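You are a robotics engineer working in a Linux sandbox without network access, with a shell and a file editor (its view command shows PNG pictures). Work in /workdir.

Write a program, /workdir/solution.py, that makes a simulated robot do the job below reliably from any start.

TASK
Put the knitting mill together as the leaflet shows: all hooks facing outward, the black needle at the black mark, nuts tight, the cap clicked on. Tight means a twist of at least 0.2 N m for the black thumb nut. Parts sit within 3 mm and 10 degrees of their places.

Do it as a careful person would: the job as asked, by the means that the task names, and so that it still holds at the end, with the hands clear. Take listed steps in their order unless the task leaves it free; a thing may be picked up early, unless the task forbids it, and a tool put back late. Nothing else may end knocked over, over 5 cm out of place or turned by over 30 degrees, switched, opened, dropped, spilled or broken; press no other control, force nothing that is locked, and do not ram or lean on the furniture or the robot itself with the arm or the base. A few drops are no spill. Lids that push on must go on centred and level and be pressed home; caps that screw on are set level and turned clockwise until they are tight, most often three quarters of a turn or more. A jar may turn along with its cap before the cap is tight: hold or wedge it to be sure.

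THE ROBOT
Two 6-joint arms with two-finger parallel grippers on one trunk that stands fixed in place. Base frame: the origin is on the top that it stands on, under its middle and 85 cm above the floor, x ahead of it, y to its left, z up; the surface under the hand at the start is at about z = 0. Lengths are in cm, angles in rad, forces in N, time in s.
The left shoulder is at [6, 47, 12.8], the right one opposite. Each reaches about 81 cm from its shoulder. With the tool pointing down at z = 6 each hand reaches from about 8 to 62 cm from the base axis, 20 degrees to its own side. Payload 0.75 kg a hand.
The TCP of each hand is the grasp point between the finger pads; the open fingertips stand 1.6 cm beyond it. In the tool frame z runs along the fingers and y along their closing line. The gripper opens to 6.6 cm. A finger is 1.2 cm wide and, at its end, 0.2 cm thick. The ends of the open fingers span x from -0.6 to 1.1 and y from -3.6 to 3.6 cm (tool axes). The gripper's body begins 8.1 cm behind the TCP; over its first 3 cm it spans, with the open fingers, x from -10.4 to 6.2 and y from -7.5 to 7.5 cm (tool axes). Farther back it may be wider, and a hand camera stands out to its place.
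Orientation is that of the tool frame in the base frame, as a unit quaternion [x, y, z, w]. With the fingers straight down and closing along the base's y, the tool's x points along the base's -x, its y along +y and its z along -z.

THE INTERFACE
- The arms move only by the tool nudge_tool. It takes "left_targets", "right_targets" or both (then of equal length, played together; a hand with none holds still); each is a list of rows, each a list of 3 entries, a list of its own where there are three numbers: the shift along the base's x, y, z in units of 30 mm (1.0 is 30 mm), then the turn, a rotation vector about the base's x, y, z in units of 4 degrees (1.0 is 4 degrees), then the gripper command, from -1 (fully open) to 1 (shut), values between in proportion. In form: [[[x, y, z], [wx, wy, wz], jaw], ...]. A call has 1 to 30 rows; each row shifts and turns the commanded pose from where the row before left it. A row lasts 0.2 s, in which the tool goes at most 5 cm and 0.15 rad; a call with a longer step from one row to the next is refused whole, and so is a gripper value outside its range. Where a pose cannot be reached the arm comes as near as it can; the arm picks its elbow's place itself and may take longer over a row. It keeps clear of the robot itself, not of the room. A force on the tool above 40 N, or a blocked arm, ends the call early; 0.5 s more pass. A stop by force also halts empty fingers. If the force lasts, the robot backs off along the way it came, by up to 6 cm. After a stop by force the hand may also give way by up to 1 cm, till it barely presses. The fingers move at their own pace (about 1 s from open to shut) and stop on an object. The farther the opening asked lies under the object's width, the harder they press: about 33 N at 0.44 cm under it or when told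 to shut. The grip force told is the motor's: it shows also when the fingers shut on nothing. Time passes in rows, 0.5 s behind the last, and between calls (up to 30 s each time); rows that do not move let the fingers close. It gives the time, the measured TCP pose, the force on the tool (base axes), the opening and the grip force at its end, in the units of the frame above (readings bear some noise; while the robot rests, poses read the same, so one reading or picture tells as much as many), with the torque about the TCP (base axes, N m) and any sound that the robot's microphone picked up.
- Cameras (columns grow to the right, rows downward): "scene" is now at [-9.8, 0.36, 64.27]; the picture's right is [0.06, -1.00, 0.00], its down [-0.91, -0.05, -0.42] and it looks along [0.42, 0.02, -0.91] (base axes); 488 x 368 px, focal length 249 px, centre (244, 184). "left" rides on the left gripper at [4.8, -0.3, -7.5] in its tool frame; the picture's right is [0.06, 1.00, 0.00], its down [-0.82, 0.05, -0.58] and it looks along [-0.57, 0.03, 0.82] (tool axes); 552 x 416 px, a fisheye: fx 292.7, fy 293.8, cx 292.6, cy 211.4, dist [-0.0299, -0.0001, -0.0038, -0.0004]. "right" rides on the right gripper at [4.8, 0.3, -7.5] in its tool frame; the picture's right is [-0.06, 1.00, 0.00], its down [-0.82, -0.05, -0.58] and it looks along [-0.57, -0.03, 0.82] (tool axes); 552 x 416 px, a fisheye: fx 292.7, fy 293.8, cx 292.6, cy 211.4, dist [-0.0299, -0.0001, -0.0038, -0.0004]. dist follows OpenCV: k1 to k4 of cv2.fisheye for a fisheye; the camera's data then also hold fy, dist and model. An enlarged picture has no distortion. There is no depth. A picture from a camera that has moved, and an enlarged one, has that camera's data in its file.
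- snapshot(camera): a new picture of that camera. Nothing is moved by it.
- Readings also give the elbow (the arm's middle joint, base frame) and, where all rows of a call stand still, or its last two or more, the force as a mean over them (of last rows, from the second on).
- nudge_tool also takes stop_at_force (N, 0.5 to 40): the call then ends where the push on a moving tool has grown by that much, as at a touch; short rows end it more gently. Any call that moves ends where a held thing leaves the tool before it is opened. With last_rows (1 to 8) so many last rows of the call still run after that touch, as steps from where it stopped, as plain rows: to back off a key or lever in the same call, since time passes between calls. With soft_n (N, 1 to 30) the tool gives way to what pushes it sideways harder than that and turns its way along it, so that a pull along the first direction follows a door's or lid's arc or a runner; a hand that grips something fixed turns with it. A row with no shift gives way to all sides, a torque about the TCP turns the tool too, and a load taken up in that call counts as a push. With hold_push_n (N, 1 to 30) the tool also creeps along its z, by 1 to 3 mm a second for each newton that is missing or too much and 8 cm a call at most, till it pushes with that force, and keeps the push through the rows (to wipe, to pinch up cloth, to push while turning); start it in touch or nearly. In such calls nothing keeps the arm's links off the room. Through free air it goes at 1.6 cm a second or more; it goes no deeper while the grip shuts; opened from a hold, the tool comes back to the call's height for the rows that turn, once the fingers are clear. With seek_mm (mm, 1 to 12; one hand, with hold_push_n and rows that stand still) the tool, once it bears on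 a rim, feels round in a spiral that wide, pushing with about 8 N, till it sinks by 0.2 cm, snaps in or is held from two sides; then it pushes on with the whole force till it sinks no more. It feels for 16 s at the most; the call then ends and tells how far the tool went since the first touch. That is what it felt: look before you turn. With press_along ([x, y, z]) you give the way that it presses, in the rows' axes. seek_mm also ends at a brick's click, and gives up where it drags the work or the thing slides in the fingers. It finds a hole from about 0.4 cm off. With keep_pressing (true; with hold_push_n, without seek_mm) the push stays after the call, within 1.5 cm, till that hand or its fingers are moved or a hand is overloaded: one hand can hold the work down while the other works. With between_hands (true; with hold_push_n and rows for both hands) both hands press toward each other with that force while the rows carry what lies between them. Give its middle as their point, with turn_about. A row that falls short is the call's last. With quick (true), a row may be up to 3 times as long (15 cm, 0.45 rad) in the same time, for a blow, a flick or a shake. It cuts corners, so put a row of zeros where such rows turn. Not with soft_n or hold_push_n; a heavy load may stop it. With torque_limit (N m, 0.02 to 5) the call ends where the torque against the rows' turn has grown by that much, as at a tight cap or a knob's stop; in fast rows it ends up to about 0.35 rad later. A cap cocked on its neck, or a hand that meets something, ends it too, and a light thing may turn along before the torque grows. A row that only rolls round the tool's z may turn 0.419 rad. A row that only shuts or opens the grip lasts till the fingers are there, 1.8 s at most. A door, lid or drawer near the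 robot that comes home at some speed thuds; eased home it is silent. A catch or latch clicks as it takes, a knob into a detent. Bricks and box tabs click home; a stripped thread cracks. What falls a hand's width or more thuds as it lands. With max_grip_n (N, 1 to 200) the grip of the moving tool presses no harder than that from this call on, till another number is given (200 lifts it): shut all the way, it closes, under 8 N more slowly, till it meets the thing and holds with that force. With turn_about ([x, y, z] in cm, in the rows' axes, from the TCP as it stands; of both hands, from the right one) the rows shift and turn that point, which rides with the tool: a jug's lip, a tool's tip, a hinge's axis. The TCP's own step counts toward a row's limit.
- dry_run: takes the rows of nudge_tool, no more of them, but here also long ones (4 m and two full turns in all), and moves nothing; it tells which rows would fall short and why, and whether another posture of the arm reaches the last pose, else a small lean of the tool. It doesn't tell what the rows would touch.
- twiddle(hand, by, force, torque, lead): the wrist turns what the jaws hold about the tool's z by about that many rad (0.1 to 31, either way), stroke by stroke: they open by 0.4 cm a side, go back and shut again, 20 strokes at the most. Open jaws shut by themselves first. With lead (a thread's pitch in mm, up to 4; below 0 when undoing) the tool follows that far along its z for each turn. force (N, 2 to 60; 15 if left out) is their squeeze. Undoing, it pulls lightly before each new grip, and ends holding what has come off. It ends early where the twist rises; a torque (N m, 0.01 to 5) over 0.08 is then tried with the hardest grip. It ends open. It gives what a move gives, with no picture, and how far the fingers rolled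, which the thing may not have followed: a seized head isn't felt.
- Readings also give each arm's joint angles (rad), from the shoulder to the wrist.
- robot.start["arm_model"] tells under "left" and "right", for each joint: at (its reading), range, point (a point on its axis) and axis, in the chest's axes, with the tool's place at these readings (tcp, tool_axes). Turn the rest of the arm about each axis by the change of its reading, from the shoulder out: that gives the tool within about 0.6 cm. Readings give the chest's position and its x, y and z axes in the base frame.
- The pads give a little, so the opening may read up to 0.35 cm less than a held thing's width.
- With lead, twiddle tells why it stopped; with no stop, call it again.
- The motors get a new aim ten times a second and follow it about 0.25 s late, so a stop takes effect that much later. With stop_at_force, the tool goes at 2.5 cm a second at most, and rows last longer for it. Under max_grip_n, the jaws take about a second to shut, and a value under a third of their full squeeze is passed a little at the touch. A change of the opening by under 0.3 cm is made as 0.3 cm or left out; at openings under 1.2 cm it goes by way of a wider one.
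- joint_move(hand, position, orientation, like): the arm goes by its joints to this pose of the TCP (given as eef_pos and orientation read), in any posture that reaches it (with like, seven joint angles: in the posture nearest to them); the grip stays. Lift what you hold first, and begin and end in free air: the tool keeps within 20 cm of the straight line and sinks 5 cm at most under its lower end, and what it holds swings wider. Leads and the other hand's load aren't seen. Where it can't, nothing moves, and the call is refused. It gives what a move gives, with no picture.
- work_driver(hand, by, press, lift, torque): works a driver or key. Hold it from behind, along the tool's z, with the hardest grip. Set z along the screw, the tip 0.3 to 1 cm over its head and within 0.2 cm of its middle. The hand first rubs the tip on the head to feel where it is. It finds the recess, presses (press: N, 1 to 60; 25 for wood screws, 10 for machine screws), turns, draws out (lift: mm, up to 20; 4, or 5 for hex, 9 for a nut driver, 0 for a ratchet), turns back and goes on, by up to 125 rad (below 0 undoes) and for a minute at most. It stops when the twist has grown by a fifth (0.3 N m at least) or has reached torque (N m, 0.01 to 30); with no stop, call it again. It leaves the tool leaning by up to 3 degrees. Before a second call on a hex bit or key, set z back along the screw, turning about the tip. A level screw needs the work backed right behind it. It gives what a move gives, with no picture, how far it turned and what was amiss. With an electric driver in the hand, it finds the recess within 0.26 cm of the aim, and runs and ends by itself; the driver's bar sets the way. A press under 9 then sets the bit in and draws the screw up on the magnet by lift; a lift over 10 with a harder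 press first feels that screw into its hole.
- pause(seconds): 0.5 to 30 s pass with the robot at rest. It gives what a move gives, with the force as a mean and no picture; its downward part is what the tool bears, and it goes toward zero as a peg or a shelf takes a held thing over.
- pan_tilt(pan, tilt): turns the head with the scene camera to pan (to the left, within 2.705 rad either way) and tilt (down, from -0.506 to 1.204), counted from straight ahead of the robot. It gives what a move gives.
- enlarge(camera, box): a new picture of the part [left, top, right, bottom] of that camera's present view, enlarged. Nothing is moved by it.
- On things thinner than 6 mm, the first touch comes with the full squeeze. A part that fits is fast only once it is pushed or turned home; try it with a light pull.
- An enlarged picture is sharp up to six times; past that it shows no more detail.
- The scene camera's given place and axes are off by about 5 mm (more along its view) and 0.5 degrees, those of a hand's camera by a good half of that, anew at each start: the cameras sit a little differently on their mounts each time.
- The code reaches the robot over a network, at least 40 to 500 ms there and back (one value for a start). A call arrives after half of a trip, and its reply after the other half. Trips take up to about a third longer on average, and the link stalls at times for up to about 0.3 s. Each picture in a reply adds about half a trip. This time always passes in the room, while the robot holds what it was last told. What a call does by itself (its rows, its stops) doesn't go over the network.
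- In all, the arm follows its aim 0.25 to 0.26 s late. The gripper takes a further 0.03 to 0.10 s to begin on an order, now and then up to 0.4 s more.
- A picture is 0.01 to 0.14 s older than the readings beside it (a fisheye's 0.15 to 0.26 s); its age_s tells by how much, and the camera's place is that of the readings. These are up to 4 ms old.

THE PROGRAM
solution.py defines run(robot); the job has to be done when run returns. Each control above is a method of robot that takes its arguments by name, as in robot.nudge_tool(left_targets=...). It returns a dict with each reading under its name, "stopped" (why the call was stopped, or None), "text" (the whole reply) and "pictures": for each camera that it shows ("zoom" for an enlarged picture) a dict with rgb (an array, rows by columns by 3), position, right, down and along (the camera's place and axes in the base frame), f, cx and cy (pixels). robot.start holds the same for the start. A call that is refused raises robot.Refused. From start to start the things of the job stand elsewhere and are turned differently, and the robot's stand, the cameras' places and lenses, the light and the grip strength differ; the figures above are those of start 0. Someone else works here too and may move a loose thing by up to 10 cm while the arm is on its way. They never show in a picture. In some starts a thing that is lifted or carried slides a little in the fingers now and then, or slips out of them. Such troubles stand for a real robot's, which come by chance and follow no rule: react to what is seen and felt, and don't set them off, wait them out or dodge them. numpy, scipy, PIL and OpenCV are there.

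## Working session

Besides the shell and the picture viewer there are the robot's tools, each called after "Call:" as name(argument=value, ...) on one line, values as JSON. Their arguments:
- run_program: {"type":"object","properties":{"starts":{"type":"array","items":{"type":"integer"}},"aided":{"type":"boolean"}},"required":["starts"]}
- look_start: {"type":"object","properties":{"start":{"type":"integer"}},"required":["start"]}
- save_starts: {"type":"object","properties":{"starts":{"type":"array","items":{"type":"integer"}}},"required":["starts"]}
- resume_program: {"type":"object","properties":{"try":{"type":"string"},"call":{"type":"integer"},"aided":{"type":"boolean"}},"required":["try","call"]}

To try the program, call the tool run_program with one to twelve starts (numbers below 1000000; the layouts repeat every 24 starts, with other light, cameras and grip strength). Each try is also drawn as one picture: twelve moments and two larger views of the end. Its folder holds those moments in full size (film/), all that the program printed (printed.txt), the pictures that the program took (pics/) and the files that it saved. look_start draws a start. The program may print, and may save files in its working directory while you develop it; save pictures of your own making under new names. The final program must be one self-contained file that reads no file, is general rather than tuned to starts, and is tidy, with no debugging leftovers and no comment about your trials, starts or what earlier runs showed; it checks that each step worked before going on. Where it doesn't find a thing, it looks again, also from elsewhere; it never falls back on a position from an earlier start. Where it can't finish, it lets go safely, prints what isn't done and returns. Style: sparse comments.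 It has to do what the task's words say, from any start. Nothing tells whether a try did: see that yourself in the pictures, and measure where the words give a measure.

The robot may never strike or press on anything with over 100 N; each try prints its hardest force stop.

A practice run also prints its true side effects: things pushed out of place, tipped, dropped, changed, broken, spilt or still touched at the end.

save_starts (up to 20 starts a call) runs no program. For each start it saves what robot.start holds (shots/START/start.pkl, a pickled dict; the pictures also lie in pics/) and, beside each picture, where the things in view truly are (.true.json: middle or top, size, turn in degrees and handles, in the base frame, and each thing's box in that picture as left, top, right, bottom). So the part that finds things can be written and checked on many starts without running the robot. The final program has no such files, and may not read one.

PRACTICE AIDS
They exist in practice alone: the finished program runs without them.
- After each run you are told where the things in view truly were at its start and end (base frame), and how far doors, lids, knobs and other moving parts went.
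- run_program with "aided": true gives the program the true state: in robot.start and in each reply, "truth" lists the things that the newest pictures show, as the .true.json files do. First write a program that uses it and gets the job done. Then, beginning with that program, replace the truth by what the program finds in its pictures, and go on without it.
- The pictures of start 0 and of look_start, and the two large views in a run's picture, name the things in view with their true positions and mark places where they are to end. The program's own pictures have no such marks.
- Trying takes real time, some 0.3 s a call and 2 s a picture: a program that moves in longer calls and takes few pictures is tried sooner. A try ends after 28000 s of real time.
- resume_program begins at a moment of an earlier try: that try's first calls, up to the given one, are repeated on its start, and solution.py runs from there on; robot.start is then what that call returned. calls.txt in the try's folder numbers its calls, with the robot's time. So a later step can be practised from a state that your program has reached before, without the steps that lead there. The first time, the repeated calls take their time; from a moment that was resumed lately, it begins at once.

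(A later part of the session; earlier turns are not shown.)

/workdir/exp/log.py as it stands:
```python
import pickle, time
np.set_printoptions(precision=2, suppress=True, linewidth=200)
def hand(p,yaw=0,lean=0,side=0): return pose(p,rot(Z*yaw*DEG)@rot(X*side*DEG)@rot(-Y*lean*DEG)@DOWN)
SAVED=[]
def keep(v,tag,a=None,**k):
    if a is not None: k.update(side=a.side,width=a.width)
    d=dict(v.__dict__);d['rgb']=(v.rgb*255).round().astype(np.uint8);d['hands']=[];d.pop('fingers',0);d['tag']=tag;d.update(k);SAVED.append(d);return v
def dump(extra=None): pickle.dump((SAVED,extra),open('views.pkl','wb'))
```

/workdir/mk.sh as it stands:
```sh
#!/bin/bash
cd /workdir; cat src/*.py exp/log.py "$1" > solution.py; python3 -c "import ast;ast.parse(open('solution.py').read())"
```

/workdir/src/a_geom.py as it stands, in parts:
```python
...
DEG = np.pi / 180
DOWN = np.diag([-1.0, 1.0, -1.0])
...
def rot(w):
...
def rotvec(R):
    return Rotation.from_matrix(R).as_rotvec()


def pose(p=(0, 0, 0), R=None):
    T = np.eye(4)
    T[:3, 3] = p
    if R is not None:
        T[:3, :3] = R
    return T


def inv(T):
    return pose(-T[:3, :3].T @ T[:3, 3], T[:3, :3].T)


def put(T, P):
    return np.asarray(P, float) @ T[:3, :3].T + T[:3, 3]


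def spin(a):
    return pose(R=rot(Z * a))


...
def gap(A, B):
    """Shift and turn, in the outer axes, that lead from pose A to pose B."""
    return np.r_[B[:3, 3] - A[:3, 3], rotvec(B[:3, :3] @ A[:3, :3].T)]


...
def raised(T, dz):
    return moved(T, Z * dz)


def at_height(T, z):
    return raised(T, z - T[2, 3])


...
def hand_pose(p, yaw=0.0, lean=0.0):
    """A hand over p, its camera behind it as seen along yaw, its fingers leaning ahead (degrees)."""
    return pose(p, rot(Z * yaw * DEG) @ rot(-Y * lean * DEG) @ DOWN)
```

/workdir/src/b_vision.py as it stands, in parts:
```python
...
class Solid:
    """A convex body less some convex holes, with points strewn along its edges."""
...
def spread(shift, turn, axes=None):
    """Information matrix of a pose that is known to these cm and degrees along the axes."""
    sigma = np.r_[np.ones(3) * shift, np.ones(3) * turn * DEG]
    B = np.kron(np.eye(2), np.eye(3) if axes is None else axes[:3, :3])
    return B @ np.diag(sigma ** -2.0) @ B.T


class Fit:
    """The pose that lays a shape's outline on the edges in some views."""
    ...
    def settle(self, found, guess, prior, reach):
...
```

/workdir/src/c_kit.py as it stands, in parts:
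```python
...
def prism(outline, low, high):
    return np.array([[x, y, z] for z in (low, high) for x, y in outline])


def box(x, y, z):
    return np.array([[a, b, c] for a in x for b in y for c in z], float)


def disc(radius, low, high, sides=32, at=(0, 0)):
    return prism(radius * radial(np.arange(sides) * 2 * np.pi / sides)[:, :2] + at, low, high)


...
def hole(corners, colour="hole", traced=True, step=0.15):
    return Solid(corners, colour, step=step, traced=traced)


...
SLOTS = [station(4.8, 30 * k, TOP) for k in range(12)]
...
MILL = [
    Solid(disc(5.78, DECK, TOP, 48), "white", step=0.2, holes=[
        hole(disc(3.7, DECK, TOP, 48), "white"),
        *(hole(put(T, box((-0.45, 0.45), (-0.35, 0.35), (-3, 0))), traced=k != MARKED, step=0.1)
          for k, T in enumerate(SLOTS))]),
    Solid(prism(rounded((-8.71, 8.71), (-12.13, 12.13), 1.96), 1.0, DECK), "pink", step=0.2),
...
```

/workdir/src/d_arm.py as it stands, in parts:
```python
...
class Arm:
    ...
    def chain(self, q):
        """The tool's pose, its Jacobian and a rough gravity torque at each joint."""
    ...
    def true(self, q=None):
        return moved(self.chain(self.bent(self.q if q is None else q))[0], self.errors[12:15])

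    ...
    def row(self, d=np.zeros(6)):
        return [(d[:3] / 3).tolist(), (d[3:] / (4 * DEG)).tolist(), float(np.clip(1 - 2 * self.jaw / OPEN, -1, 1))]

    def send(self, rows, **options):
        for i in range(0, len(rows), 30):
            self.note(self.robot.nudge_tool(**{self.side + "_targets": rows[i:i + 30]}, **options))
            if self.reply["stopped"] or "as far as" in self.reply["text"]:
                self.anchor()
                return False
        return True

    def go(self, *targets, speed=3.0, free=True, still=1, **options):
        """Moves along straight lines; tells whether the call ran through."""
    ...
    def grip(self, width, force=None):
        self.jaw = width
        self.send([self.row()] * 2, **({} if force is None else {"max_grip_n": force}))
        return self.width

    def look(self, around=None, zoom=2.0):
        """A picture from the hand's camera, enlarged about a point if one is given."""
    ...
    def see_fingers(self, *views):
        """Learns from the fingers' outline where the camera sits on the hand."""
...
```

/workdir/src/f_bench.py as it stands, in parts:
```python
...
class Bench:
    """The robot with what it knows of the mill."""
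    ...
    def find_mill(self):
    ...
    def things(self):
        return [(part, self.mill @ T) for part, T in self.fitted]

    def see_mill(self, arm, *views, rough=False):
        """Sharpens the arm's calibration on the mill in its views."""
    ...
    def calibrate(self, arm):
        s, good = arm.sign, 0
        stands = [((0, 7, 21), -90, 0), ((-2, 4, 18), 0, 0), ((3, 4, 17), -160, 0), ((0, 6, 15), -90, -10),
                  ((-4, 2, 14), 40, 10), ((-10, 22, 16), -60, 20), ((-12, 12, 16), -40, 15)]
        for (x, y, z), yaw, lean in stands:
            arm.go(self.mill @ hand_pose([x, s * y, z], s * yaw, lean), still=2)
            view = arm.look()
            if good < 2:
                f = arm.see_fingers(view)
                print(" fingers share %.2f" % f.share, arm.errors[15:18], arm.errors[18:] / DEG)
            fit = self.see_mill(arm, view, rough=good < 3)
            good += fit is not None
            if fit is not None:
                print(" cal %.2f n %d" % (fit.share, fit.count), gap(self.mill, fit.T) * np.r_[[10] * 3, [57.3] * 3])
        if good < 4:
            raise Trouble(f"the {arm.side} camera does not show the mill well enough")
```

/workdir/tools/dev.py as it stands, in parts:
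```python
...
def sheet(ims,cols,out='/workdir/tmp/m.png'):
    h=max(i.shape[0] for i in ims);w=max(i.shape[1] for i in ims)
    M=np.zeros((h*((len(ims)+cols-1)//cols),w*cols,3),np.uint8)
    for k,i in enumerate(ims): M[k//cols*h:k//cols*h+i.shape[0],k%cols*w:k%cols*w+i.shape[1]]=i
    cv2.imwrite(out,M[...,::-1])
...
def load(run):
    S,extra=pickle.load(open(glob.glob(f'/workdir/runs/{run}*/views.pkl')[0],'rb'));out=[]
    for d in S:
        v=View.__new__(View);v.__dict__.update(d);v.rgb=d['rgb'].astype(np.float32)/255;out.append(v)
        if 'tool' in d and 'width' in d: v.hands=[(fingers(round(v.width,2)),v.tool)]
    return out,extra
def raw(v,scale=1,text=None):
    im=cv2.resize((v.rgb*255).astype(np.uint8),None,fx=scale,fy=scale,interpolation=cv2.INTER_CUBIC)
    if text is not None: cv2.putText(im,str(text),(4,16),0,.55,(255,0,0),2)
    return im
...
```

View /workdir/tmp/m.png

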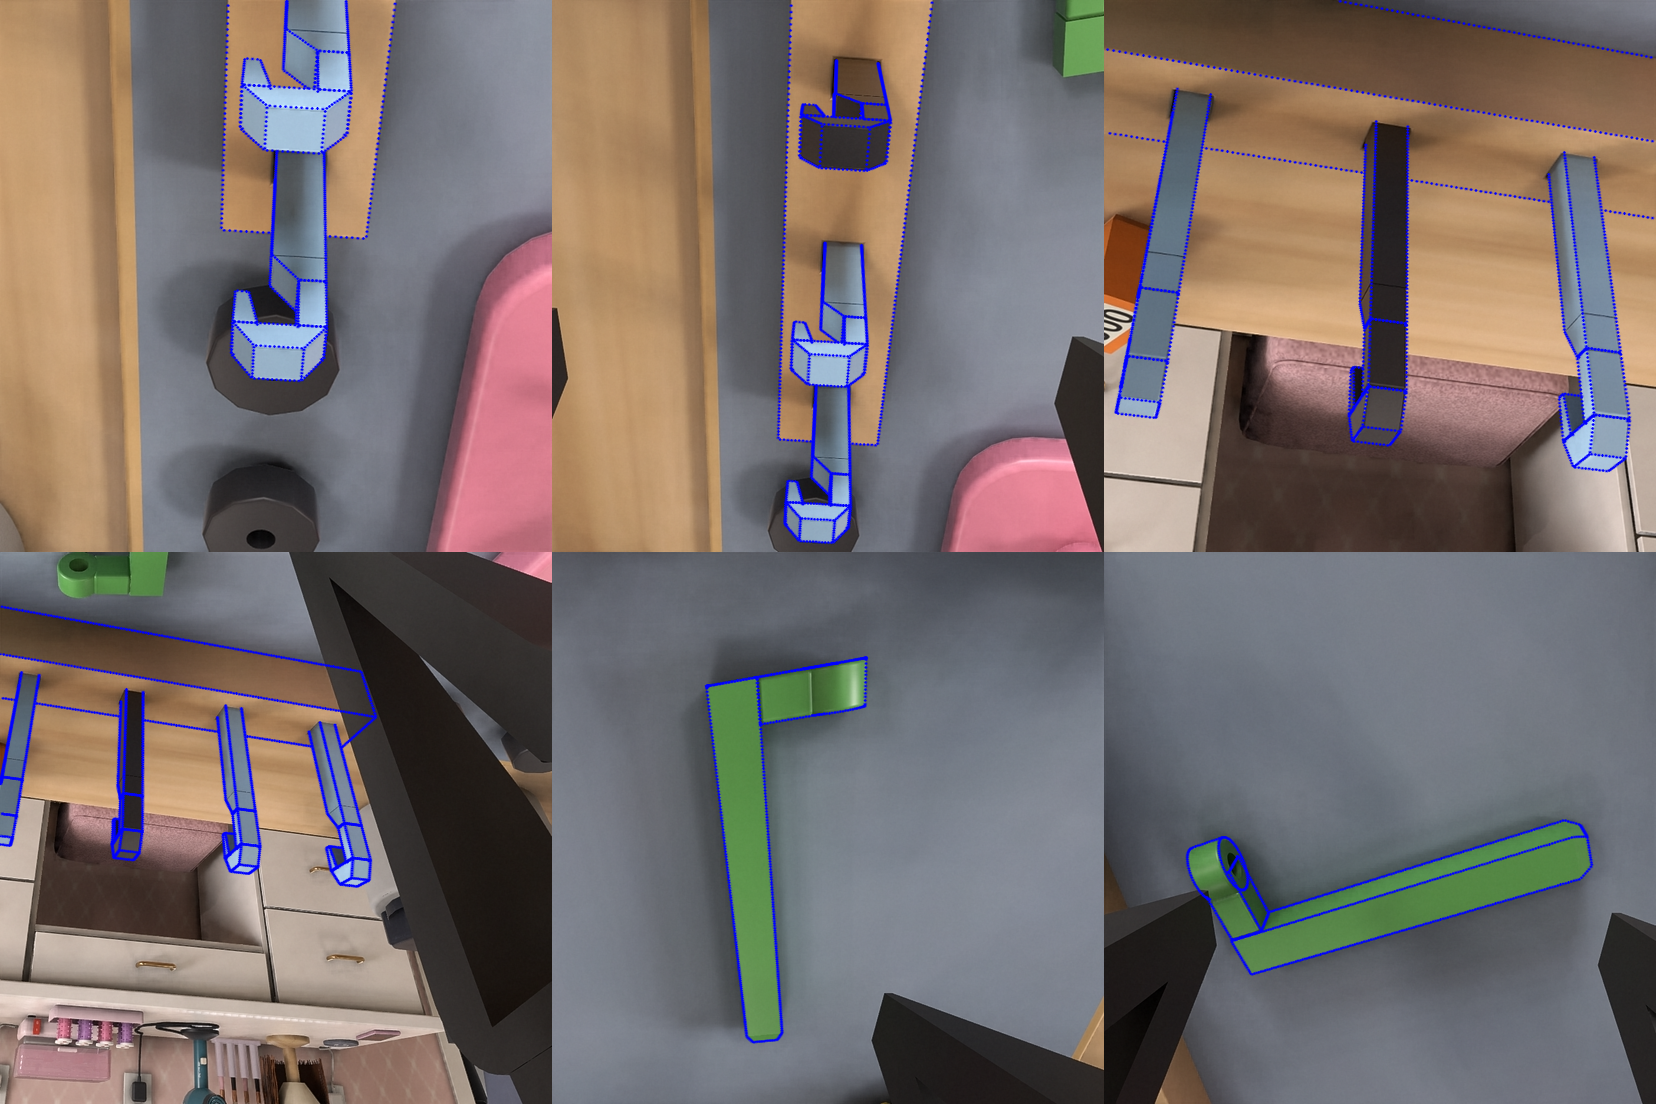

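```bash
cd /workdir && cat >> src/c_kit.py <<'E'


def needle(colour):
    profiles = ([(-0.4, 0.3), (0.4, 0.3), (0.4, 5), (0, 5.6), (-0.4, 5.6)],
                [(-0.4, 5.6), (0, 5.6), (0, 6.62), (-0.4, 6.62)],
                [(-0.4, 6.62), (0.9, 6.62), (0.6, 7.1), (-0.1, 7.1)],
                [(0.55, 6.62), (0.9, 6.62), (0.9, 5.93), (0.7, 5.93)])
    pieces = [prism(p, -0.3, 0.3)[:, [0, 2, 1]] for p in profiles]
    pieces[0] = np.r_[pieces[0], box((-0.25, 0.25), (-0.15, 0.15), [0])]
    return [Solid(corners, colour, step=0.06) for corners in pieces]


def ring(colour, outer, height):
    return Solid(disc(outer, 0, height, 48), colour, [hole(disc(5.9, 0, height, 48), colour)])


LUG = [(6.5, -1.27), (10.27, -1.27), (11.1, -0.54), (11.1, 0.54), (10.27, 1.27), (6.5, 1.27)]
GEAR_RING = [ring("yellow", 6.88, 1.4)]
CLAMP_RING = [ring("teal", 6.9, 1)] + [
    Solid(prism(LUG, 0, 1) * [s, 1, 1], "teal", [hole(disc(0.39, 0, 1, 16, (9.8 * s, 0)), step=0.06)]) for s in (-1, 1)]
NUT = [Solid(disc(1.34, 0.4, 1.5, 24), "black", [hole(disc(0.335, 0.4, 1.5, 16), step=0.05)], step=0.06)]
BLUE_NEEDLE, BLACK_NEEDLE = needle("blue"), needle("black")
RACK = [Solid(box((-1.3, 1.3), (-10.4, 10.4), (0, 2)), "wood", step=0.1)]
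WHEEL = [Solid(disc(2.72, 3.35, 4.35), "white", [hole(disc(0.46, 3.35, 4.35, 16), step=0.06)], step=0.1),
         Solid(disc(2.22, 0, 1.3), "white", step=0.1), Solid(disc(0.9, 1.3, 3.35, 12), "white", traced=False),
         Solid(disc(0.52, 4.35, 6.45, 16, (2.07, 0)), "pink", step=0.08)]
CAP = [Solid(np.r_[disc(0.85, 0, 1.2, 24), disc(0.5, 1.2, 1.5, 24)], "red", step=0.05)]
COUNTER = [Solid(box((-1.6, 1.6), (-1, 1), (0, 2.2)), "orange", step=0.08)]
GUIDE = [Solid(corners, "green", step=0.07) for corners in (
    np.r_[box((-0.5, 0.5), (-0.5, 0.5), (0.3, 8.5)), box((-0.35, 0.35), (-0.35, 0.35), [0])],
    box((0.5, 2.07), (-0.45, 0.45), (7.7, 8.5)), disc(0.63, 7.7, 8.5, 24, (2.07, 0)))]


E
python3 - <<'E'
s=open('/workdir/src/f_bench.py').read()
import re
s=s.replace('''                f = arm.see_fingers(view)
                print(" fingers share %.2f" % f.share, arm.errors[15:18], arm.errors[18:] / DEG)
''','''                arm.see_fingers(view)
''').replace('''            if fit is not None:
                print(" cal %.2f n %d" % (fit.share, fit.count), gap(self.mill, fit.T) * np.r_[[10] * 3, [57.3] * 3])
''','')
open('/workdir/src/f_bench.py','w').write(s)
E
cat >> exp/log.py <<'E'
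MM=np.r_[[10]*3,[57.3]*3]
def rel(A,Bt):
    D=inv(A)@Bt;return np.r_[D[:3,3],rotvec(D[:3,:3])]*MM
E
cat > exp/e11.py <<'E'
def run(robot):
    B=Bench(robot);L,R=B.arms
    try:
      B.find_mill();off=B.mill@pose([-24,0,0])
      B.calibrate(L);a=L
      G=spin(np.pi)@hand_pose([-0.15,0,6.8])@pose([-0.38,0,0])
      G=pose([-0.3,0,6.8],rot(Z*np.pi)@DOWN)
      for y,k,shape in ((21.4,6,BLACK_NEEDLE),(14.2,5,BLUE_NEEDLE),(17.8,4,BLUE_NEEDLE),(25,3,BLUE_NEEDLE),(28.6,2,BLUE_NEEDLE),(32.2,1,BLUE_NEEDLE)):
        print('needle',y,k,a.reply['t'])
        N=off@pose([11.3,y,.9],rot(Z*np.pi));rack=(RACK,off@pose([11.3,23.2,.9]))
        a.jaw=2.0
        a.go(at_height(a.true(),17),at_height(N@G,17),raised(N@G,3.5),still=2)
        v=keep(a.look(put(N,[0,0,5]),3),'rack',a)
        f=Fit([v],shape+[Solid(put(inv(N)@rack[1],RACK[0].corners),'wood')],N,spread(.3,.7),reaches=(16,9,5,3));print(' rack fit %.2f'%f.share,rel(N,f.T));N=f.T
        m=a.settle(N@G,.08,3);print(' grasp miss',m*10,rel(N@G,a.true()))
        a.grip(0,30);a.grip(0);print(' width',a.width,a.reply['left_grasp_force'],rel(N@G,a.true()))
        held=inv(a.true())@N;T=a.true()
        a.go(raised(T,3),speed=.6,free=False);print(' lifted',rel(raised(T,3),a.true()))
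        S=B.mill@SLOTS[k]
        a.go(raised(T,10),raised(S,4)@inv(held))
        a.go(raised(S,.8)@inv(held),speed=1,still=2)
        for it in range(2):
          v=keep(a.look(put(S,[0,0,0]),2),'hover',a);w=keep(a.look(put(S,[0,0,1.5]),4),'hoverzoom',a)
          B.fitted.append((shape,inv(B.mill)@a.true()@held))
          fm=B.see_mill(a,v,w);B.fitted.pop()
          if fm is None: print(' no mill');continue
          print(' mill %.2f n %d'%(fm.share,fm.count),rel(S,fm.T@SLOTS[k]))
          fm=Fit([v,w],MILL,B.mill,spread(.1,.2),B.things()+[(shape,a.true()@held)],reaches=(3,2));print(' mill again',rel(S,fm.T@SLOTS[k]))
          S2=fm.T@SLOTS[k]
          g=a.true()@held@pose([0,0,5.3]);sh=[Solid(s.corners-[0,0,5.3],s.colour,step=.06) for s in shape]
          f=Fit([v,w],sh,g,spread([.1,.08,.1],[1,3,1.5],g),reaches=(12,7,4,2.5));h2=inv(a.true())@f.T@pose([0,0,-5.3])
          print(' hand %.2f n %d'%(f.share,f.count),rel(held,h2),'in tool',rel(inv(G),h2),'foot',rel(S2,a.true()@h2));held=h2
          for z in ((.5,.4,.3) if it==0 else (.2,)):
            a.go(raised(S2,z)@inv(held));print('  at',z,rel(S2,a.true()@held))
        for z in (-.3,-.8,-1.5,-2.5,-3.5,-4.0,-4.5,-5):
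            a.go(raised(S2,z)@inv(held),speed=.4,free=False);e=rel(S2,a.true()@held);print('  down',z,e,a.reply['left_wrist_force'])
            if e[2]>z*10+4: break
        keep(a.look(put(S,[0,0,0]),3),'in',a)
        T=a.true();a.grip(1.3);a.go(raised(T,3.5),speed=1,free=False)
        keep(a.look(put(S,[0,0,0]),2.5),'after',a)
        B.fitted.append((shape,raised(SLOTS[k],e[2]/10)))
    finally:
      dump(dict(mill=B.mill))
E
./mk.sh exp/e11.py
```

```text
(no output)
```

Call:
run_program(starts=[0])

```text
start 0: the program ran to its end; ended at 252 s after 171 calls; force stops 0; side effects: none; picture: runs/011_start0/film.png
truly, at the start (base frame, cm): yellow gear ring middle [32.4, 31.1, 1.4], turned -71.0 degrees; teal clamp ring middle [24.8, -24.0, 1.4], turned -50.0 degrees; black hook needle middle [11.0, 21.4, 4.5], turned -180.0 degrees; blue hook needle middle [11.0, 17.8, 4.5], turned -180.0 degrees; blue hook needle middle [11.0, 14.2, 4.5], turned -180.0 degrees; blue hook needle middle [11.0, -14.2, 4.5], turned -180.0 degrees; blue hook needle middle [11.0, -17.8, 4.5], turned -180.0 degrees; blue hook needle middle [11.0, -21.4, 4.5], turned -180.0 degrees; blue hook needle middle [11.0, -25.0, 4.5], turned -180.0 degrees; blue hook needle middle [11.0, -28.6, 4.5], turned -180.0 degrees; blue hook needle middle [11.0, -32.2, 4.5], turned -180.0 degrees; blue hook needle middle [11.0, 32.2, 4.5], turned -180.0 degrees; blue hook needle middle [11.0, 28.6, 4.5], turned -180.0 degrees; blue hook needle middle [11.0, 25.0, 4.5], turned -180.0 degrees; white crank wheel middle [10.9, -2.8, 4.2], turned -90.0 degrees; green yarn guide middle [19.4, 24.0, 1.5], turned -78.0 degrees
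truly, at the end (base frame, cm): yellow gear ring middle [32.4, 31.1, 1.4], turned -71.0 degrees; teal clamp ring middle [24.8, -24.0, 1.4], turned -50.0 degrees; black hook needle middle [19.0, 0.0, 8.1], turned 179.0 degrees; blue hook needle middle [21.5, 4.4, 8.1], turned 118.0 degrees; blue hook needle middle [19.6, 2.5, 8.1], turned 148.0 degrees; blue hook needle middle [11.1, -14.2, 4.5], turned 180.0 degrees; blue hook needle middle [11.1, -17.8, 4.5], turned 180.0 degrees; blue hook needle middle [11.1, -21.4, 4.5], turned 180.0 degrees; blue hook needle middle [11.1, -25.0, 4.5], turned 180.0 degrees; blue hook needle middle [11.1, -28.6, 4.5], turned 180.0 degrees; blue hook needle middle [11.1, -32.2, 4.5], turned 180.0 degrees; blue hook needle middle [28.4, 2.5, 8.1], turned 30.0 degrees; blue hook needle middle [26.5, 4.3, 8.1], turned 60.0 degrees; blue hook needle middle [24.0, 5.0, 8.1], turned 90.0 degrees; white crank wheel middle [10.9, -2.8, 4.2], turned -90.0 degrees; green yarn guide middle [19.4, 24.0, 1.5], turned -79.0 degrees
 [0.2, -1.8, 5.4]
  down -2.5 [ -1.29  -0.2  -23.89  -0.18   0.24  -0.17] [-0.1, -2.1, 5.1]
  down -3.5 [ -2.52  -0.87 -26.83  -0.38   0.98  -0.08] [3.9, -8.4, 19.8]
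needle 28.6 2 177.3
 rack fit 0.57 [-3.52 -0.91 -1.34 -0.66  0.22  0.14]
 grasp miss [-0.18  0.53 -0.59] [ 0.19  0.52  0.6  -0.01 -0.22 -0.11]
 width 0.53 33.7 [ 0.31  0.32  0.8   0.11 -0.21 -0.11]
 lifted [ 0.7   0.29  0.62 -0.06  0.04  0.07]
 mill 0.66 n 518 [ 0.58 -0.07  0.51 -0.1   0.02 -0.01]
 mill again [ 0.45 -0.05  0.46 -0.07  0.02 -0.01]
 hand 0.40 n 133 [ 0.52  0.28  1.02  1.11  0.07 -0.36] in tool [ 0.46  0.46  1.83  1.   -0.15 -0.47] foot [ 2.52  1.17  9.76  1.41 -0.25 -0.71]
  at 0.5 [ 0.72 -0.04 -1.09  0.83 -0.26 -0.27]
  at 0.4 [ 0.5  -0.11 -1.1   0.44 -0.41  0.08]
  at 0.3 [-0.2   0.31 -1.59  0.15 -0.22  0.05]
 mill 0.67 n 481 [ 0.14 -0.07  0.63 -0.03  0.09  0.02]
 mill again [ 0.09 -0.05  0.56 -0.02  0.07  0.02]
 hand 0.38 n 137 [-0.12 -0.02  0.12  0.01  0.06  0.34] in tool [ 0.34  0.45  1.95  1.01 -0.09 -0.13] foot [ 1.25  1.44 -1.1   0.11 -0.23  0.36]
  at 0.2 [-1.05  1.2   1.    0.4  -0.01 -0.11]
  down -0.3 [-0.45 -0.3  -2.94 -0.02 -0.01  0.19] [8.7, -17.5, 3.1]
  down -0.8 [-0.78  0.38 -7.38 -0.05  0.15  0.03] [-0.1, -2.9, -0.4]
  down -1.5 [-0.31 -0.97 -9.57 -0.23  0.27  0.15] [2.2, -5.6, 4.8]
needle 32.2 1 212.5
 rack fit 0.55 [-3.76 -1.29 -1.49 -0.69 -0.29  0.16]
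 grasp miss [ 0.55  0.43 -0.38] [-0.55  0.43  0.39 -0.07 -0.18 -0.11]
 width 0.51 33.3 [-0.21 -0.49 -0.12  0.06 -0.18 -0.11]
 lifted [-1.06 -0.48 -1.79  0.5  -0.27 -0.32]
 mill 0.50 n 390 [ 0.22  0.17  0.27 -0.14 -0.66  0.  ]
 mill again [ 0.3   0.19  0.4  -0.08 -0.26  0.07]
 hand 0.73 n 233 [1.11 0.34 2.42 0.38 0.33 0.39] in tool [ 1.53 -0.22  2.31  0.32  0.15  0.28] foot [2.33 3.3  6.39 1.32 0.46 0.21]
  at 0.5 [ 0.65  0.66 -0.47  0.69 -0.3  -0.24]
  at 0.4 [ 0.6   0.55 -0.48  0.47  0.13 -0.04]
  at 0.3 [ 0.26  0.25 -0.85  0.33  0.06 -0.16]
 mill 0.53 n 383 [ 0.12  0.11  0.7  -0.04 -0.66 -0.  ]
 mill again [ 0.19  0.13  0.74 -0.07 -0.41  0.03]
 hand 0.73 n 243 [ 0.03 -0.29  0.26 -0.12  0.15  0.01] in tool [ 1.56 -0.52  2.57  0.2   0.3   0.29] foot [ 1.34  1.56 -0.52  0.24  0.38 -0.12]
  at 0.2 [-0.6  -0.07 -0.9   0.12  0.06 -0.12]
  down -0.3 [-0.61 -0.62 -2.47 -0.14  0.02 -0.03] [9.2, -20.5, 4.4]
  down -0.8 [-0.35 -0.58 -9.19 -0.25  0.07  0.14] [7.4, -15.6, 3.4]
  down -1.5 [ -0.21  -0.57 -13.1   -0.35   0.1   -0.27] [4.4, -9.0, 3.6]
  down -2.5 [ -0.02  -0.69 -18.48  -0.49   0.03  -0.23] [3.4, -7.8, 5.5]
```

```bash
cd /workdir && head -75 runs/011_start0/printed.txt; cat > tmp/a.py <<'E'
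exec(open('/workdir/tools/dev.py').read())
V,ex=load('011')
sheet([raw(V[i],1,i) for i in (0,1,2,4,5,6,23,25,41)],3)
E
python3 tmp/a.py
```

```text
needle 21.4 6 48.2
 rack fit 0.77 [-1.42 -0.62 -2.03 -0.31  0.24  0.15]
 grasp miss [-0.36 -0.38 -1.07] [ 0.37 -0.38  1.06 -0.25 -0.16  0.31]
 width 0.53 33.5 [ 0.17 -0.39  1.37 -0.25 -0.16  0.31]
 lifted [ 0.22  0.93  5.66 -0.75  0.4   0.06]
 mill 0.58 n 487 [ 0.35 -0.39  0.27  0.19 -0.43 -0.05]
 mill again [ 0.27 -0.27  0.14  0.12 -0.27 -0.03]
 hand 0.46 n 121 [-0.2   0.27  0.9   0.9   0.21  0.92] in tool [-0.18  0.19  2.28  1.15  0.05  1.24] foot [-0.94  1.25 11.59  0.5   0.75  0.63]
  at 0.5 [0.34 1.51 7.17 0.13 0.41 0.15]
  at 0.4 [ 0.52 -0.27  3.47  0.08 -0.16  0.12]
  at 0.3 [ 0.21 -0.38  2.97  0.08 -0.16 -0.  ]
 mill 0.51 n 380 [ 0.22 -0.02  0.14  0.28 -0.52 -0.1 ]
 mill again [ 0.18  0.05  0.06  0.18 -0.35 -0.08]
 hand 0.62 n 142 [ 2.1  -0.02 -0.19 -0.19 -1.7  -0.9 ] in tool [ 1.92  0.22  2.09  0.98 -1.64  0.32] foot [ 2.52 -0.06  2.86 -0.24 -1.72 -0.83]
  at 0.2 [ 0.63  0.35 -0.97 -0.44  0.   -0.08]
  down -0.3 [ 1.42  0.16 -5.76 -0.34 -0.46  0.09] [2.1, -10.5, 4.3]
  down -0.8 [  1.26  -0.27 -10.05  -0.33  -0.35   0.04] [1.2, -8.7, 6.2]
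  down -1.5 [  0.8    0.27 -14.63  -0.1   -0.14  -0.14] [1.3, -6.4, 5.2]
  down -2.5 [  0.39   0.74 -23.46   0.14  -0.16  -0.02] [-0.9, -2.7, 6.1]
  down -3.5 [  0.07   1.09 -26.95   0.48  -0.07  -0.08] [0.9, -8.0, 19.1]
needle 14.2 5 79.6
 rack fit 0.59 [-2.03 -0.7  -2.94 -0.27  0.51  0.12]
 grasp miss [-0.35  0.1  -0.9 ] [ 0.35  0.1   0.9  -0.43 -0.28  0.33]
 width 0.51 33.2 [ 0.49 -0.7   0.79 -0.31 -0.27  0.22]
 lifted [ 0.41  0.45  6.47 -0.95  0.06  0.07]
 mill 0.50 n 383 [ 0.3   0.36  0.75  0.38  0.13 -0.02]
 mill again [ 0.2   0.34  0.54  0.25  0.08 -0.02]
 hand 0.56 n 193 [ 0.61  0.73  1.1   0.85 -0.23  0.67] in tool [ 0.44  0.4   1.9   1.16 -0.5   0.89] foot [ 0.51 -0.2   9.23  0.25 -0.21  0.51]
  at 0.5 [-0.4   0.23  4.22 -0.04  0.07  0.1 ]
  at 0.4 [ 0.58  0.9   3.07  0.11 -0.14 -0.28]
  at 0.3 [ 0.42  1.14  1.88  0.1  -0.02 -0.04]
 mill 0.50 n 352 [ 0.33  0.2   0.68  0.34  0.23 -0.01]
 mill again [ 0.25  0.2   0.54  0.25  0.16 -0.02]
 hand 0.58 n 220 [ 0.05 -0.37 -0.01 -0.33 -0.01 -0.13] in tool [ 0.49  0.03  1.88  0.83 -0.52  0.76] foot [ 0.74  0.66  1.62 -0.26 -0.13 -0.19]
  at 0.2 [ 0.41 -0.45 -0.4  -0.37 -0.16 -0.1 ]
  down -0.3 [-0.25 -0.77 -4.92 -0.17  0.    0.09] [2.6, -11.4, 4.2]
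  down -0.8 [-0.38 -0.71 -8.98  0.08 -0.07  0.15] [1.7, -6.6, 5.7]
  down -1.5 [ -0.32  -0.57 -14.27   0.15   0.17   0.08] [2.5, -5.6, 4.5]
  down -2.5 [ -0.46  -0.31 -22.56   0.12   0.39  -0.01] [0.7, -2.8, 5.1]
  down -3.5 [ -1.63   0.52 -28.07   0.31   0.65  -0.08] [3.3, -8.5, 17.5]
needle 17.8 4 112.6
 rack fit 0.64 [-2.5  -0.31 -2.36 -0.22  0.57  0.05]
 grasp miss [ 0.68  0.26 -0.57] [-0.68  0.26  0.58  0.03 -0.17  0.12]
 width 0.51 33.5 [-0.68  0.35  0.78 -0.08 -0.18  0.12]
 lifted [ 0.11  0.04  4.37 -0.63  0.39 -0.3 ]
 mill 0.72 n 564 [-0.01  0.1   0.17 -0.14  0.29  0.04]
 mill again [-0.04  0.07  0.16 -0.09  0.22  0.03]
 hand 0.48 n 168 [ 0.55 -0.13  0.08  0.99 -0.5   0.62] in tool [ 1.44  0.33  0.87  1.07 -0.68  0.74] foot [ 1.12 -1.61  7.69  1.07 -0.78  0.51]
  at 0.5 [-0.01  0.79  3.54  0.11 -0.36 -0.14]
  at 0.4 [ 0.16  0.67  3.15  0.06 -0.26 -0.15]
  at 0.3 [ 0.39  0.7   2.36  0.02 -0.41 -0.15]
 mill 0.69 n 518 [-0.    0.07  0.54 -0.05  0.27  0.04]
 mill again [-0.04  0.05  0.46 -0.02  0.2   0.03]
 hand 0.53 n 200 [-0.06 -0.09  0.21 -0.18  0.1  -0.25] in tool [ 1.38  0.23  1.08  0.9  -0.57  0.5 ] foot [ 1.19  0.67  2.48 -0.23 -0.32 -0.4 ]
  at 0.2 [ 0.24 -0.18 -1.2  -0.17 -0.16 -0.03]
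  down -0.3 [ 0.53 -0.28 -1.71 -0.12 -0.01 -0.05] [4.7, -13.6, 9.2]
  down -0.8 [-2.26  0.02 -2.05  0.17  0.66 -0.09] [4.7, -11.7, 16.4]
needle 25 3 142.5
 rack fit 0.65 [-3.49 -0.66 -2.52 -0.54 -0.15  0.13]
 grasp miss [ 0.01  0.19 -0.42] [-0.01  0.18  0.42  0.3  -0.27  0.22]
 width 0.53 32.9 [ 0.01  0.07  0.93  0.3  -0.26  0.23]
 lifted [ 0.1  -0.88  2.07 -0.17  0.04 -0.12]
 mill 0.66 n 524 [-0.08 -0.22  0.26 -0.13 -0.07 -0.02]
 mill again [-0.08 -0.18  0.22 -0.09 -0.05 -0.01]
 hand 0.41 n 147 [0.45 0.44 1.01 1.08 0.34 0.14] in tool [0.74 0.17 1.95 0.78 0.08 0.37] foot [ 2.22  0.9   9.91  1.31  0.32 -0.06]
  at 0.5 [-0.3   0.27  4.21  0.08  0.02 -0.02]
  at 0.4 [ 0.48  0.71  2.61  0.24 -0.32 -0.18]
  at 0.3 [ 0.55  0.62  2.43  0.15 -0.39 -0.18]
 mill 0.65 n 510 [-0.09 -0.17  0.15 -0.11 -0.05  0.01]
 mill again [-0.08 -0.15  0.12 -0.08 -0.04  0.01]
 hand 0.42 n 159 [ 0.13 -0.08  0.8  -0.16  0.36 -0.01] in tool [0.87 0.08 2.75 0.62 0.44 0.36] foot [ 1.83  1.07  3.64  0.01 -0.05 -0.21]
  at 0.2 [-0.2  -0.37  2.17  0.09  0.03  0.03]
  down -0.3 [-0.58 -0.11 -3.89 -0.22  0.06 -0.04] [2.9, -3.5, 4.9]
  down -0.8 [-0.5  -0.21 -7.02 -0.13  0.14  0.  ] [1.7, -2.4, 6.5]
  down -1.5 [ -0.92  -0.25 -13.24  -0.2    0.23   0.1 ] [0.2, -1.8, 5.4]
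```

View /workdir/tmp/m.png

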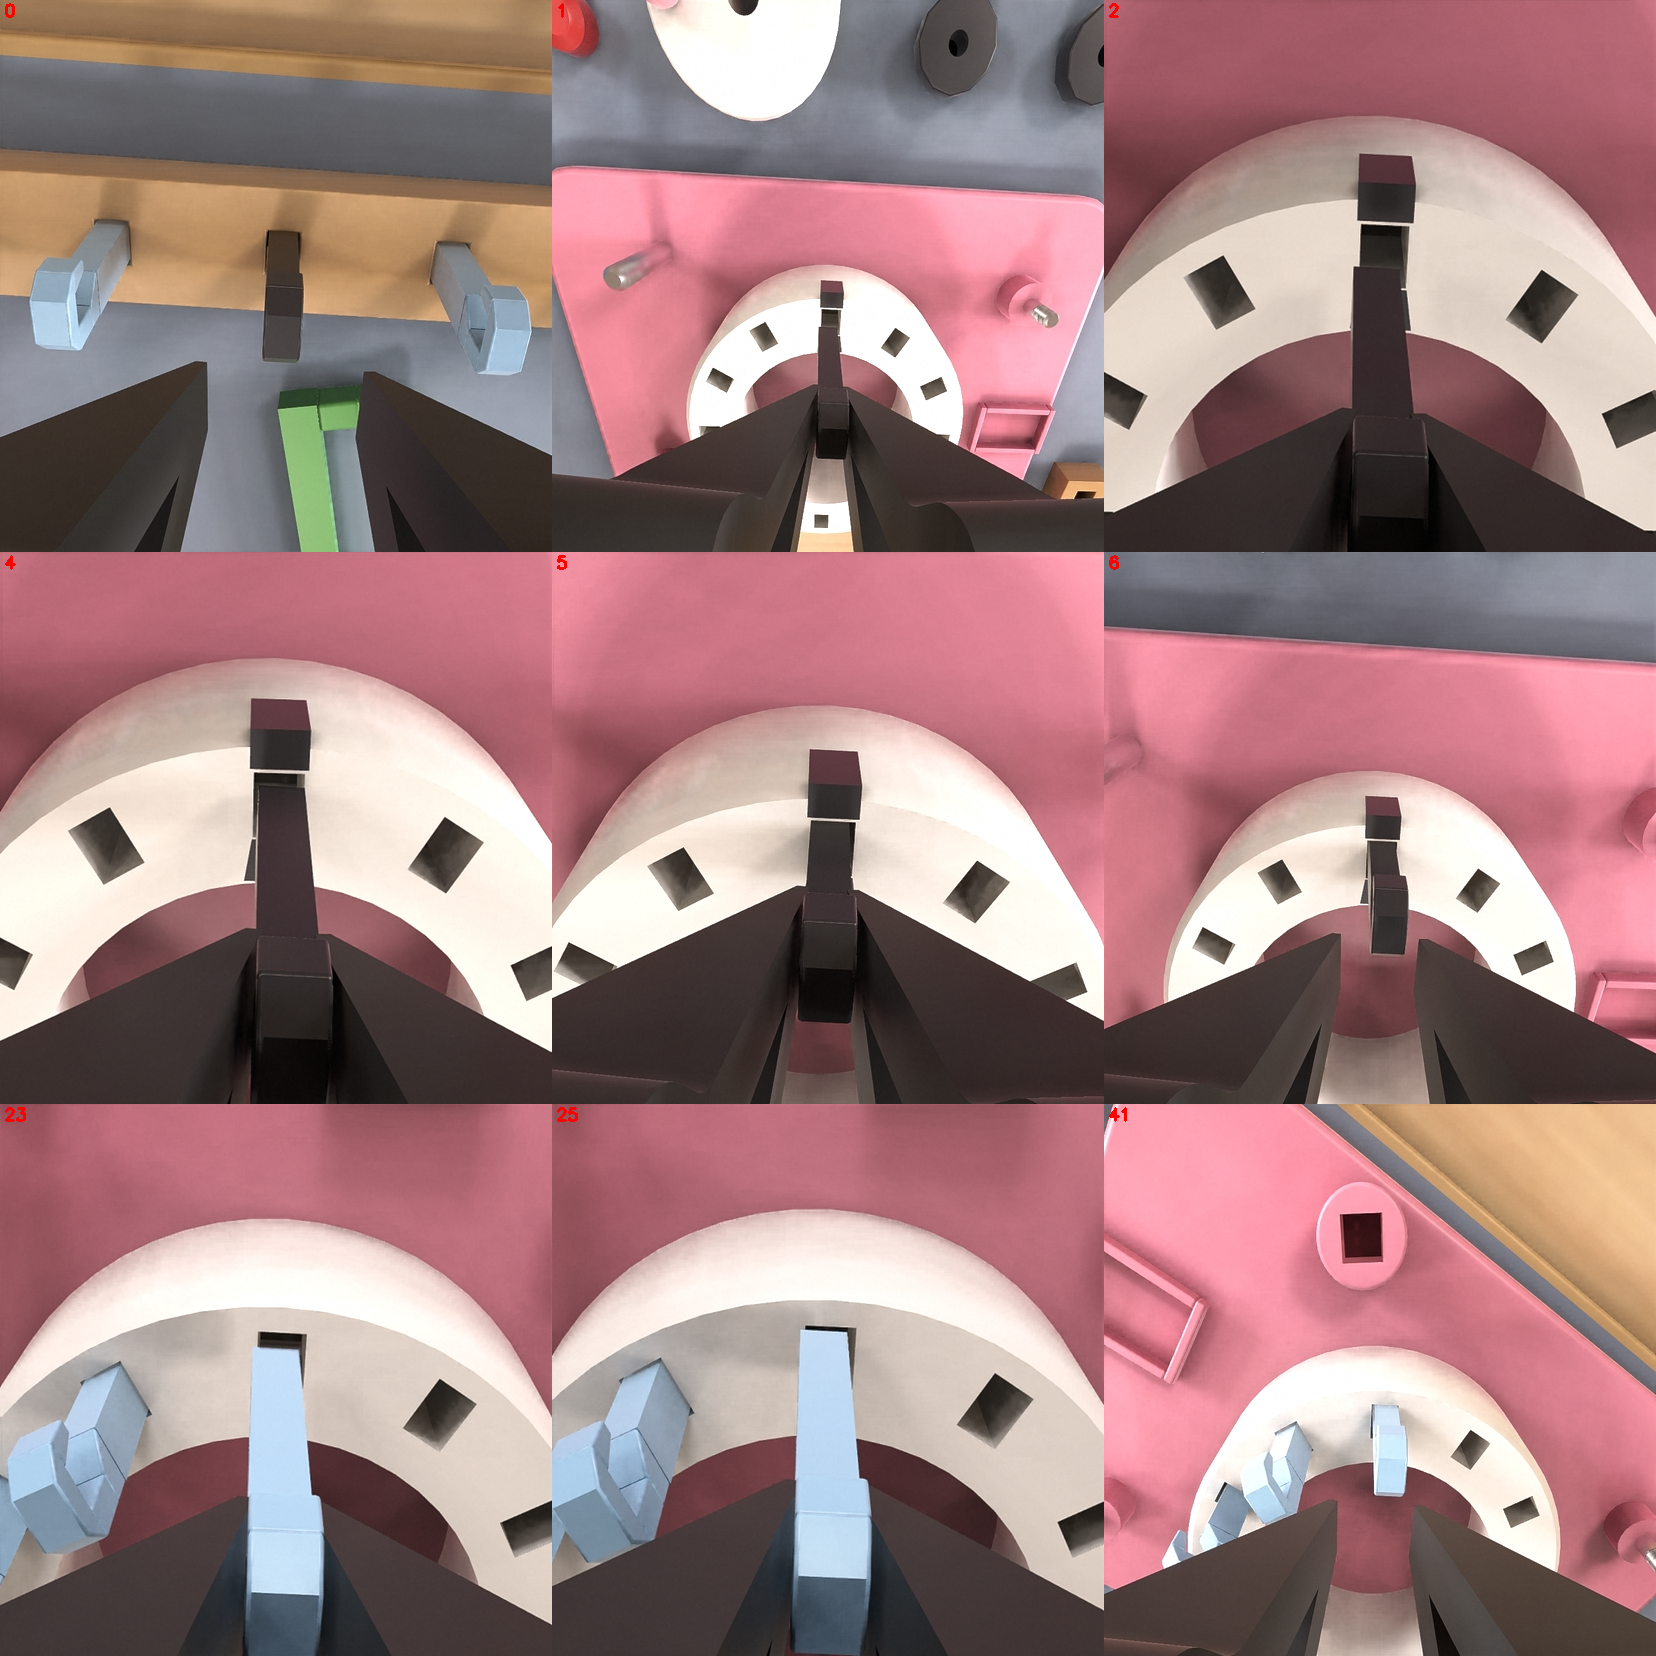

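```bash
cd /workdir && cat > exp/e12.py <<'E'
def run(robot):
    B=Bench(robot);L,R=B.arms;LOG=[]
    try:
      R.go(raised(R.true(),5));R.go(hand([28,-32,34]))
      for a in (L,R):
        s=a.sign
        def jump(q,n=1,still=1,tag=''):
            rows=[];q0=a.aim
            for k in range(1,n+1):
                T=a.chain(q0+(q-q0)*k/n)[0];rows.append(a.row(gap(a.command,T)));a.command=T
            a.aim=q;a.send(rows+[a.row()]*still);LOG.append((a.side,tag,q.copy(),a.q.copy(),n,still,a.reply[a.side+'_wrist_force'],a.chain(a.q)[2]))
        for p,yaw in (((24,5*s,16),-90*s),((11,20*s,13),0),((30,30*s,9),0)):
            a.go(hand([*p[:2],20],yaw),hand(p,yaw));q0=a.aim.copy()
            amp=np.array([10,45,22,14,16,14])*1e-3*[1,1,-1,1,1,1]
            for u in np.r_[np.linspace(0,1,5)[1:],np.linspace(1,-1,21)[1:],np.linspace(-1,1,21)[1:]]: jump(q0+amp*u,tag='loop')
            for u,n,st in ((-1,1,1),(-1,1,3),(1,1,1),(1,1,3),(-1,4,1),(1,4,1),(-1,12,1),(1,12,1),(1,1,3),(-2,2,1),(2,2,1),(-2,8,1),(2,8,1),(0,8,1)): jump(q0+amp*u,n,st,'jump')
        a.go(hand([26,32*s,25]))
    finally:
      pickle.dump(LOG,open('lag.pkl','wb'))
E
./mk.sh exp/e12.py
```

```text
(no output)
```

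Call:
run_program(starts=[0,5])

```text
start 0: the program ran to its end; ended at 497 s after 358 calls; force stops 0; side effects: none; picture: runs/012_start0/film.png
truly, at the start (base frame, cm): yellow gear ring middle [32.4, 31.1, 1.4], turned -71.0 degrees; teal clamp ring middle [24.8, -24.0, 1.4], turned -50.0 degrees; black hook needle middle [11.0, 21.4, 4.5], turned -180.0 degrees; blue hook needle middle [11.0, 17.8, 4.5], turned -180.0 degrees; blue hook needle middle [11.0, 14.2, 4.5], turned -180.0 degrees; blue hook needle middle [11.0, -14.2, 4.5], turned -180.0 degrees; blue hook needle middle [11.0, -17.8, 4.5], turned -180.0 degrees; blue hook needle middle [11.0, -21.4, 4.5], turned -180.0 degrees; blue hook needle middle [11.0, -25.0, 4.5], turned -180.0 degrees; blue hook needle middle [11.0, -28.6, 4.5], turned -180.0 degrees; blue hook needle middle [11.0, -32.2, 4.5], turned -180.0 degrees; blue hook needle middle [11.0, 32.2, 4.5], turned -180.0 degrees; blue hook needle middle [11.0, 28.6, 4.5], turned -180.0 degrees; blue hook needle middle [11.0, 25.0, 4.5], turned -180.0 degrees; white crank wheel middle [10.9, -2.8, 4.2], turned -90.0 degrees; green yarn guide middle [19.4, 24.0, 1.5], turned -78.0 degrees
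truly, at the end (base frame, cm): yellow gear ring middle [32.4, 31.1, 1.4], turned -71.0 degrees; teal clamp ring middle [24.8, -24.0, 1.4], turned -50.0 degrees; black hook needle middle [11.0, 21.4, 4.5], turned -180.0 degrees; blue hook needle middle [11.0, 17.8, 4.5], turned -180.0 degrees; blue hook needle middle [11.0, 14.2, 4.5], turned -180.0 degrees; blue hook needle middle [11.0, -14.2, 4.5], turned -180.0 degrees; blue hook needle middle [11.0, -17.8, 4.5], turned -180.0 degrees; blue hook needle middle [11.0, -21.4, 4.5], turned -180.0 degrees; blue hook needle middle [11.0, -25.0, 4.5], turned -180.0 degrees; blue hook needle middle [11.0, -28.6, 4.5], turned -180.0 degrees; blue hook needle middle [11.0, -32.2, 4.5], turned -180.0 degrees; blue hook needle middle [11.0, 32.2, 4.5], turned -180.0 degrees; blue hook needle middle [11.0, 28.6, 4.5], turned -180.0 degrees; blue hook needle middle [11.0, 25.0, 4.5], turned -180.0 degrees; white crank wheel middle [10.9, -2.8, 4.2], turned -90.0 degrees; green yarn guide middle [19.4, 24.0, 1.5], turned -78.0 degrees

start 5: the program ran to its end; ended at 467 s after 358 calls; force stops 0; side effects: none; picture: runs/012_start5/film.png
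truly, at the start (base frame, cm): yellow gear ring middle [26.3, 34.4, 1.6], turned 64.0 degrees; teal clamp ring middle [24.8, -24.0, 1.4], turned -50.0 degrees; black hook needle middle [11.0, 21.4, 4.5], turned 180.0 degrees; blue hook needle middle [11.0, 17.8, 4.5], turned 180.0 degrees; blue hook needle middle [11.0, 14.2, 4.5], turned 180.0 degrees; blue hook needle middle [11.0, -14.2, 4.5], turned 180.0 degrees; blue hook needle middle [11.0, -17.8, 4.5], turned 180.0 degrees; blue hook needle middle [11.0, -21.4, 4.5], turned 180.0 degrees; blue hook needle middle [11.0, -25.0, 4.5], turned 180.0 degrees; blue hook needle middle [11.0, -28.6, 4.5], turned 180.0 degrees; blue hook needle middle [11.0, -32.2, 4.5], turned 180.0 degrees; blue hook needle middle [11.0, 32.2, 4.5], turned 180.0 degrees; blue hook needle middle [11.0, 28.6, 4.5], turned 180.0 degrees; blue hook needle middle [11.0, 25.0, 4.5], turned 180.0 degrees; white crank wheel middle [10.9, -2.8, 4.2], turned -90.0 degrees; green yarn guide middle [19.3, 14.8, 1.5], turned -91.0 degrees
truly, at the end (base frame, cm): yellow gear ring middle [26.3, 34.4, 1.6], turned 64.0 degrees; teal clamp ring middle [24.8, -24.0, 1.4], turned -50.0 degrees; black hook needle middle [11.0, 21.4, 4.5], turned 180.0 degrees; blue hook needle middle [11.0, 17.8, 4.5], turned 180.0 degrees; blue hook needle middle [11.0, 14.2, 4.5], turned 180.0 degrees; blue hook needle middle [11.0, -14.2, 4.5], turned 180.0 degrees; blue hook needle middle [11.0, -17.8, 4.5], turned 180.0 degrees; blue hook needle middle [11.0, -21.4, 4.5], turned 180.0 degrees; blue hook needle middle [11.0, -25.0, 4.5], turned 180.0 degrees; blue hook needle middle [11.0, -28.6, 4.5], turned 180.0 degrees; blue hook needle middle [11.0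, -32.2, 4.5], turned 180.0 degrees; blue hook needle middle [11.0, 32.2, 4.5], turned 180.0 degrees; blue hook needle middle [11.0, 28.6, 4.5], turned 180.0 degrees; blue hook needle middle [11.0, 25.0, 4.5], turned 180.0 degrees; white crank wheel middle [10.9, -2.8, 4.2], turned -90.0 degrees; green yarn guide middle [19.3, 14.8, 1.5], turned -91.0 degrees
```

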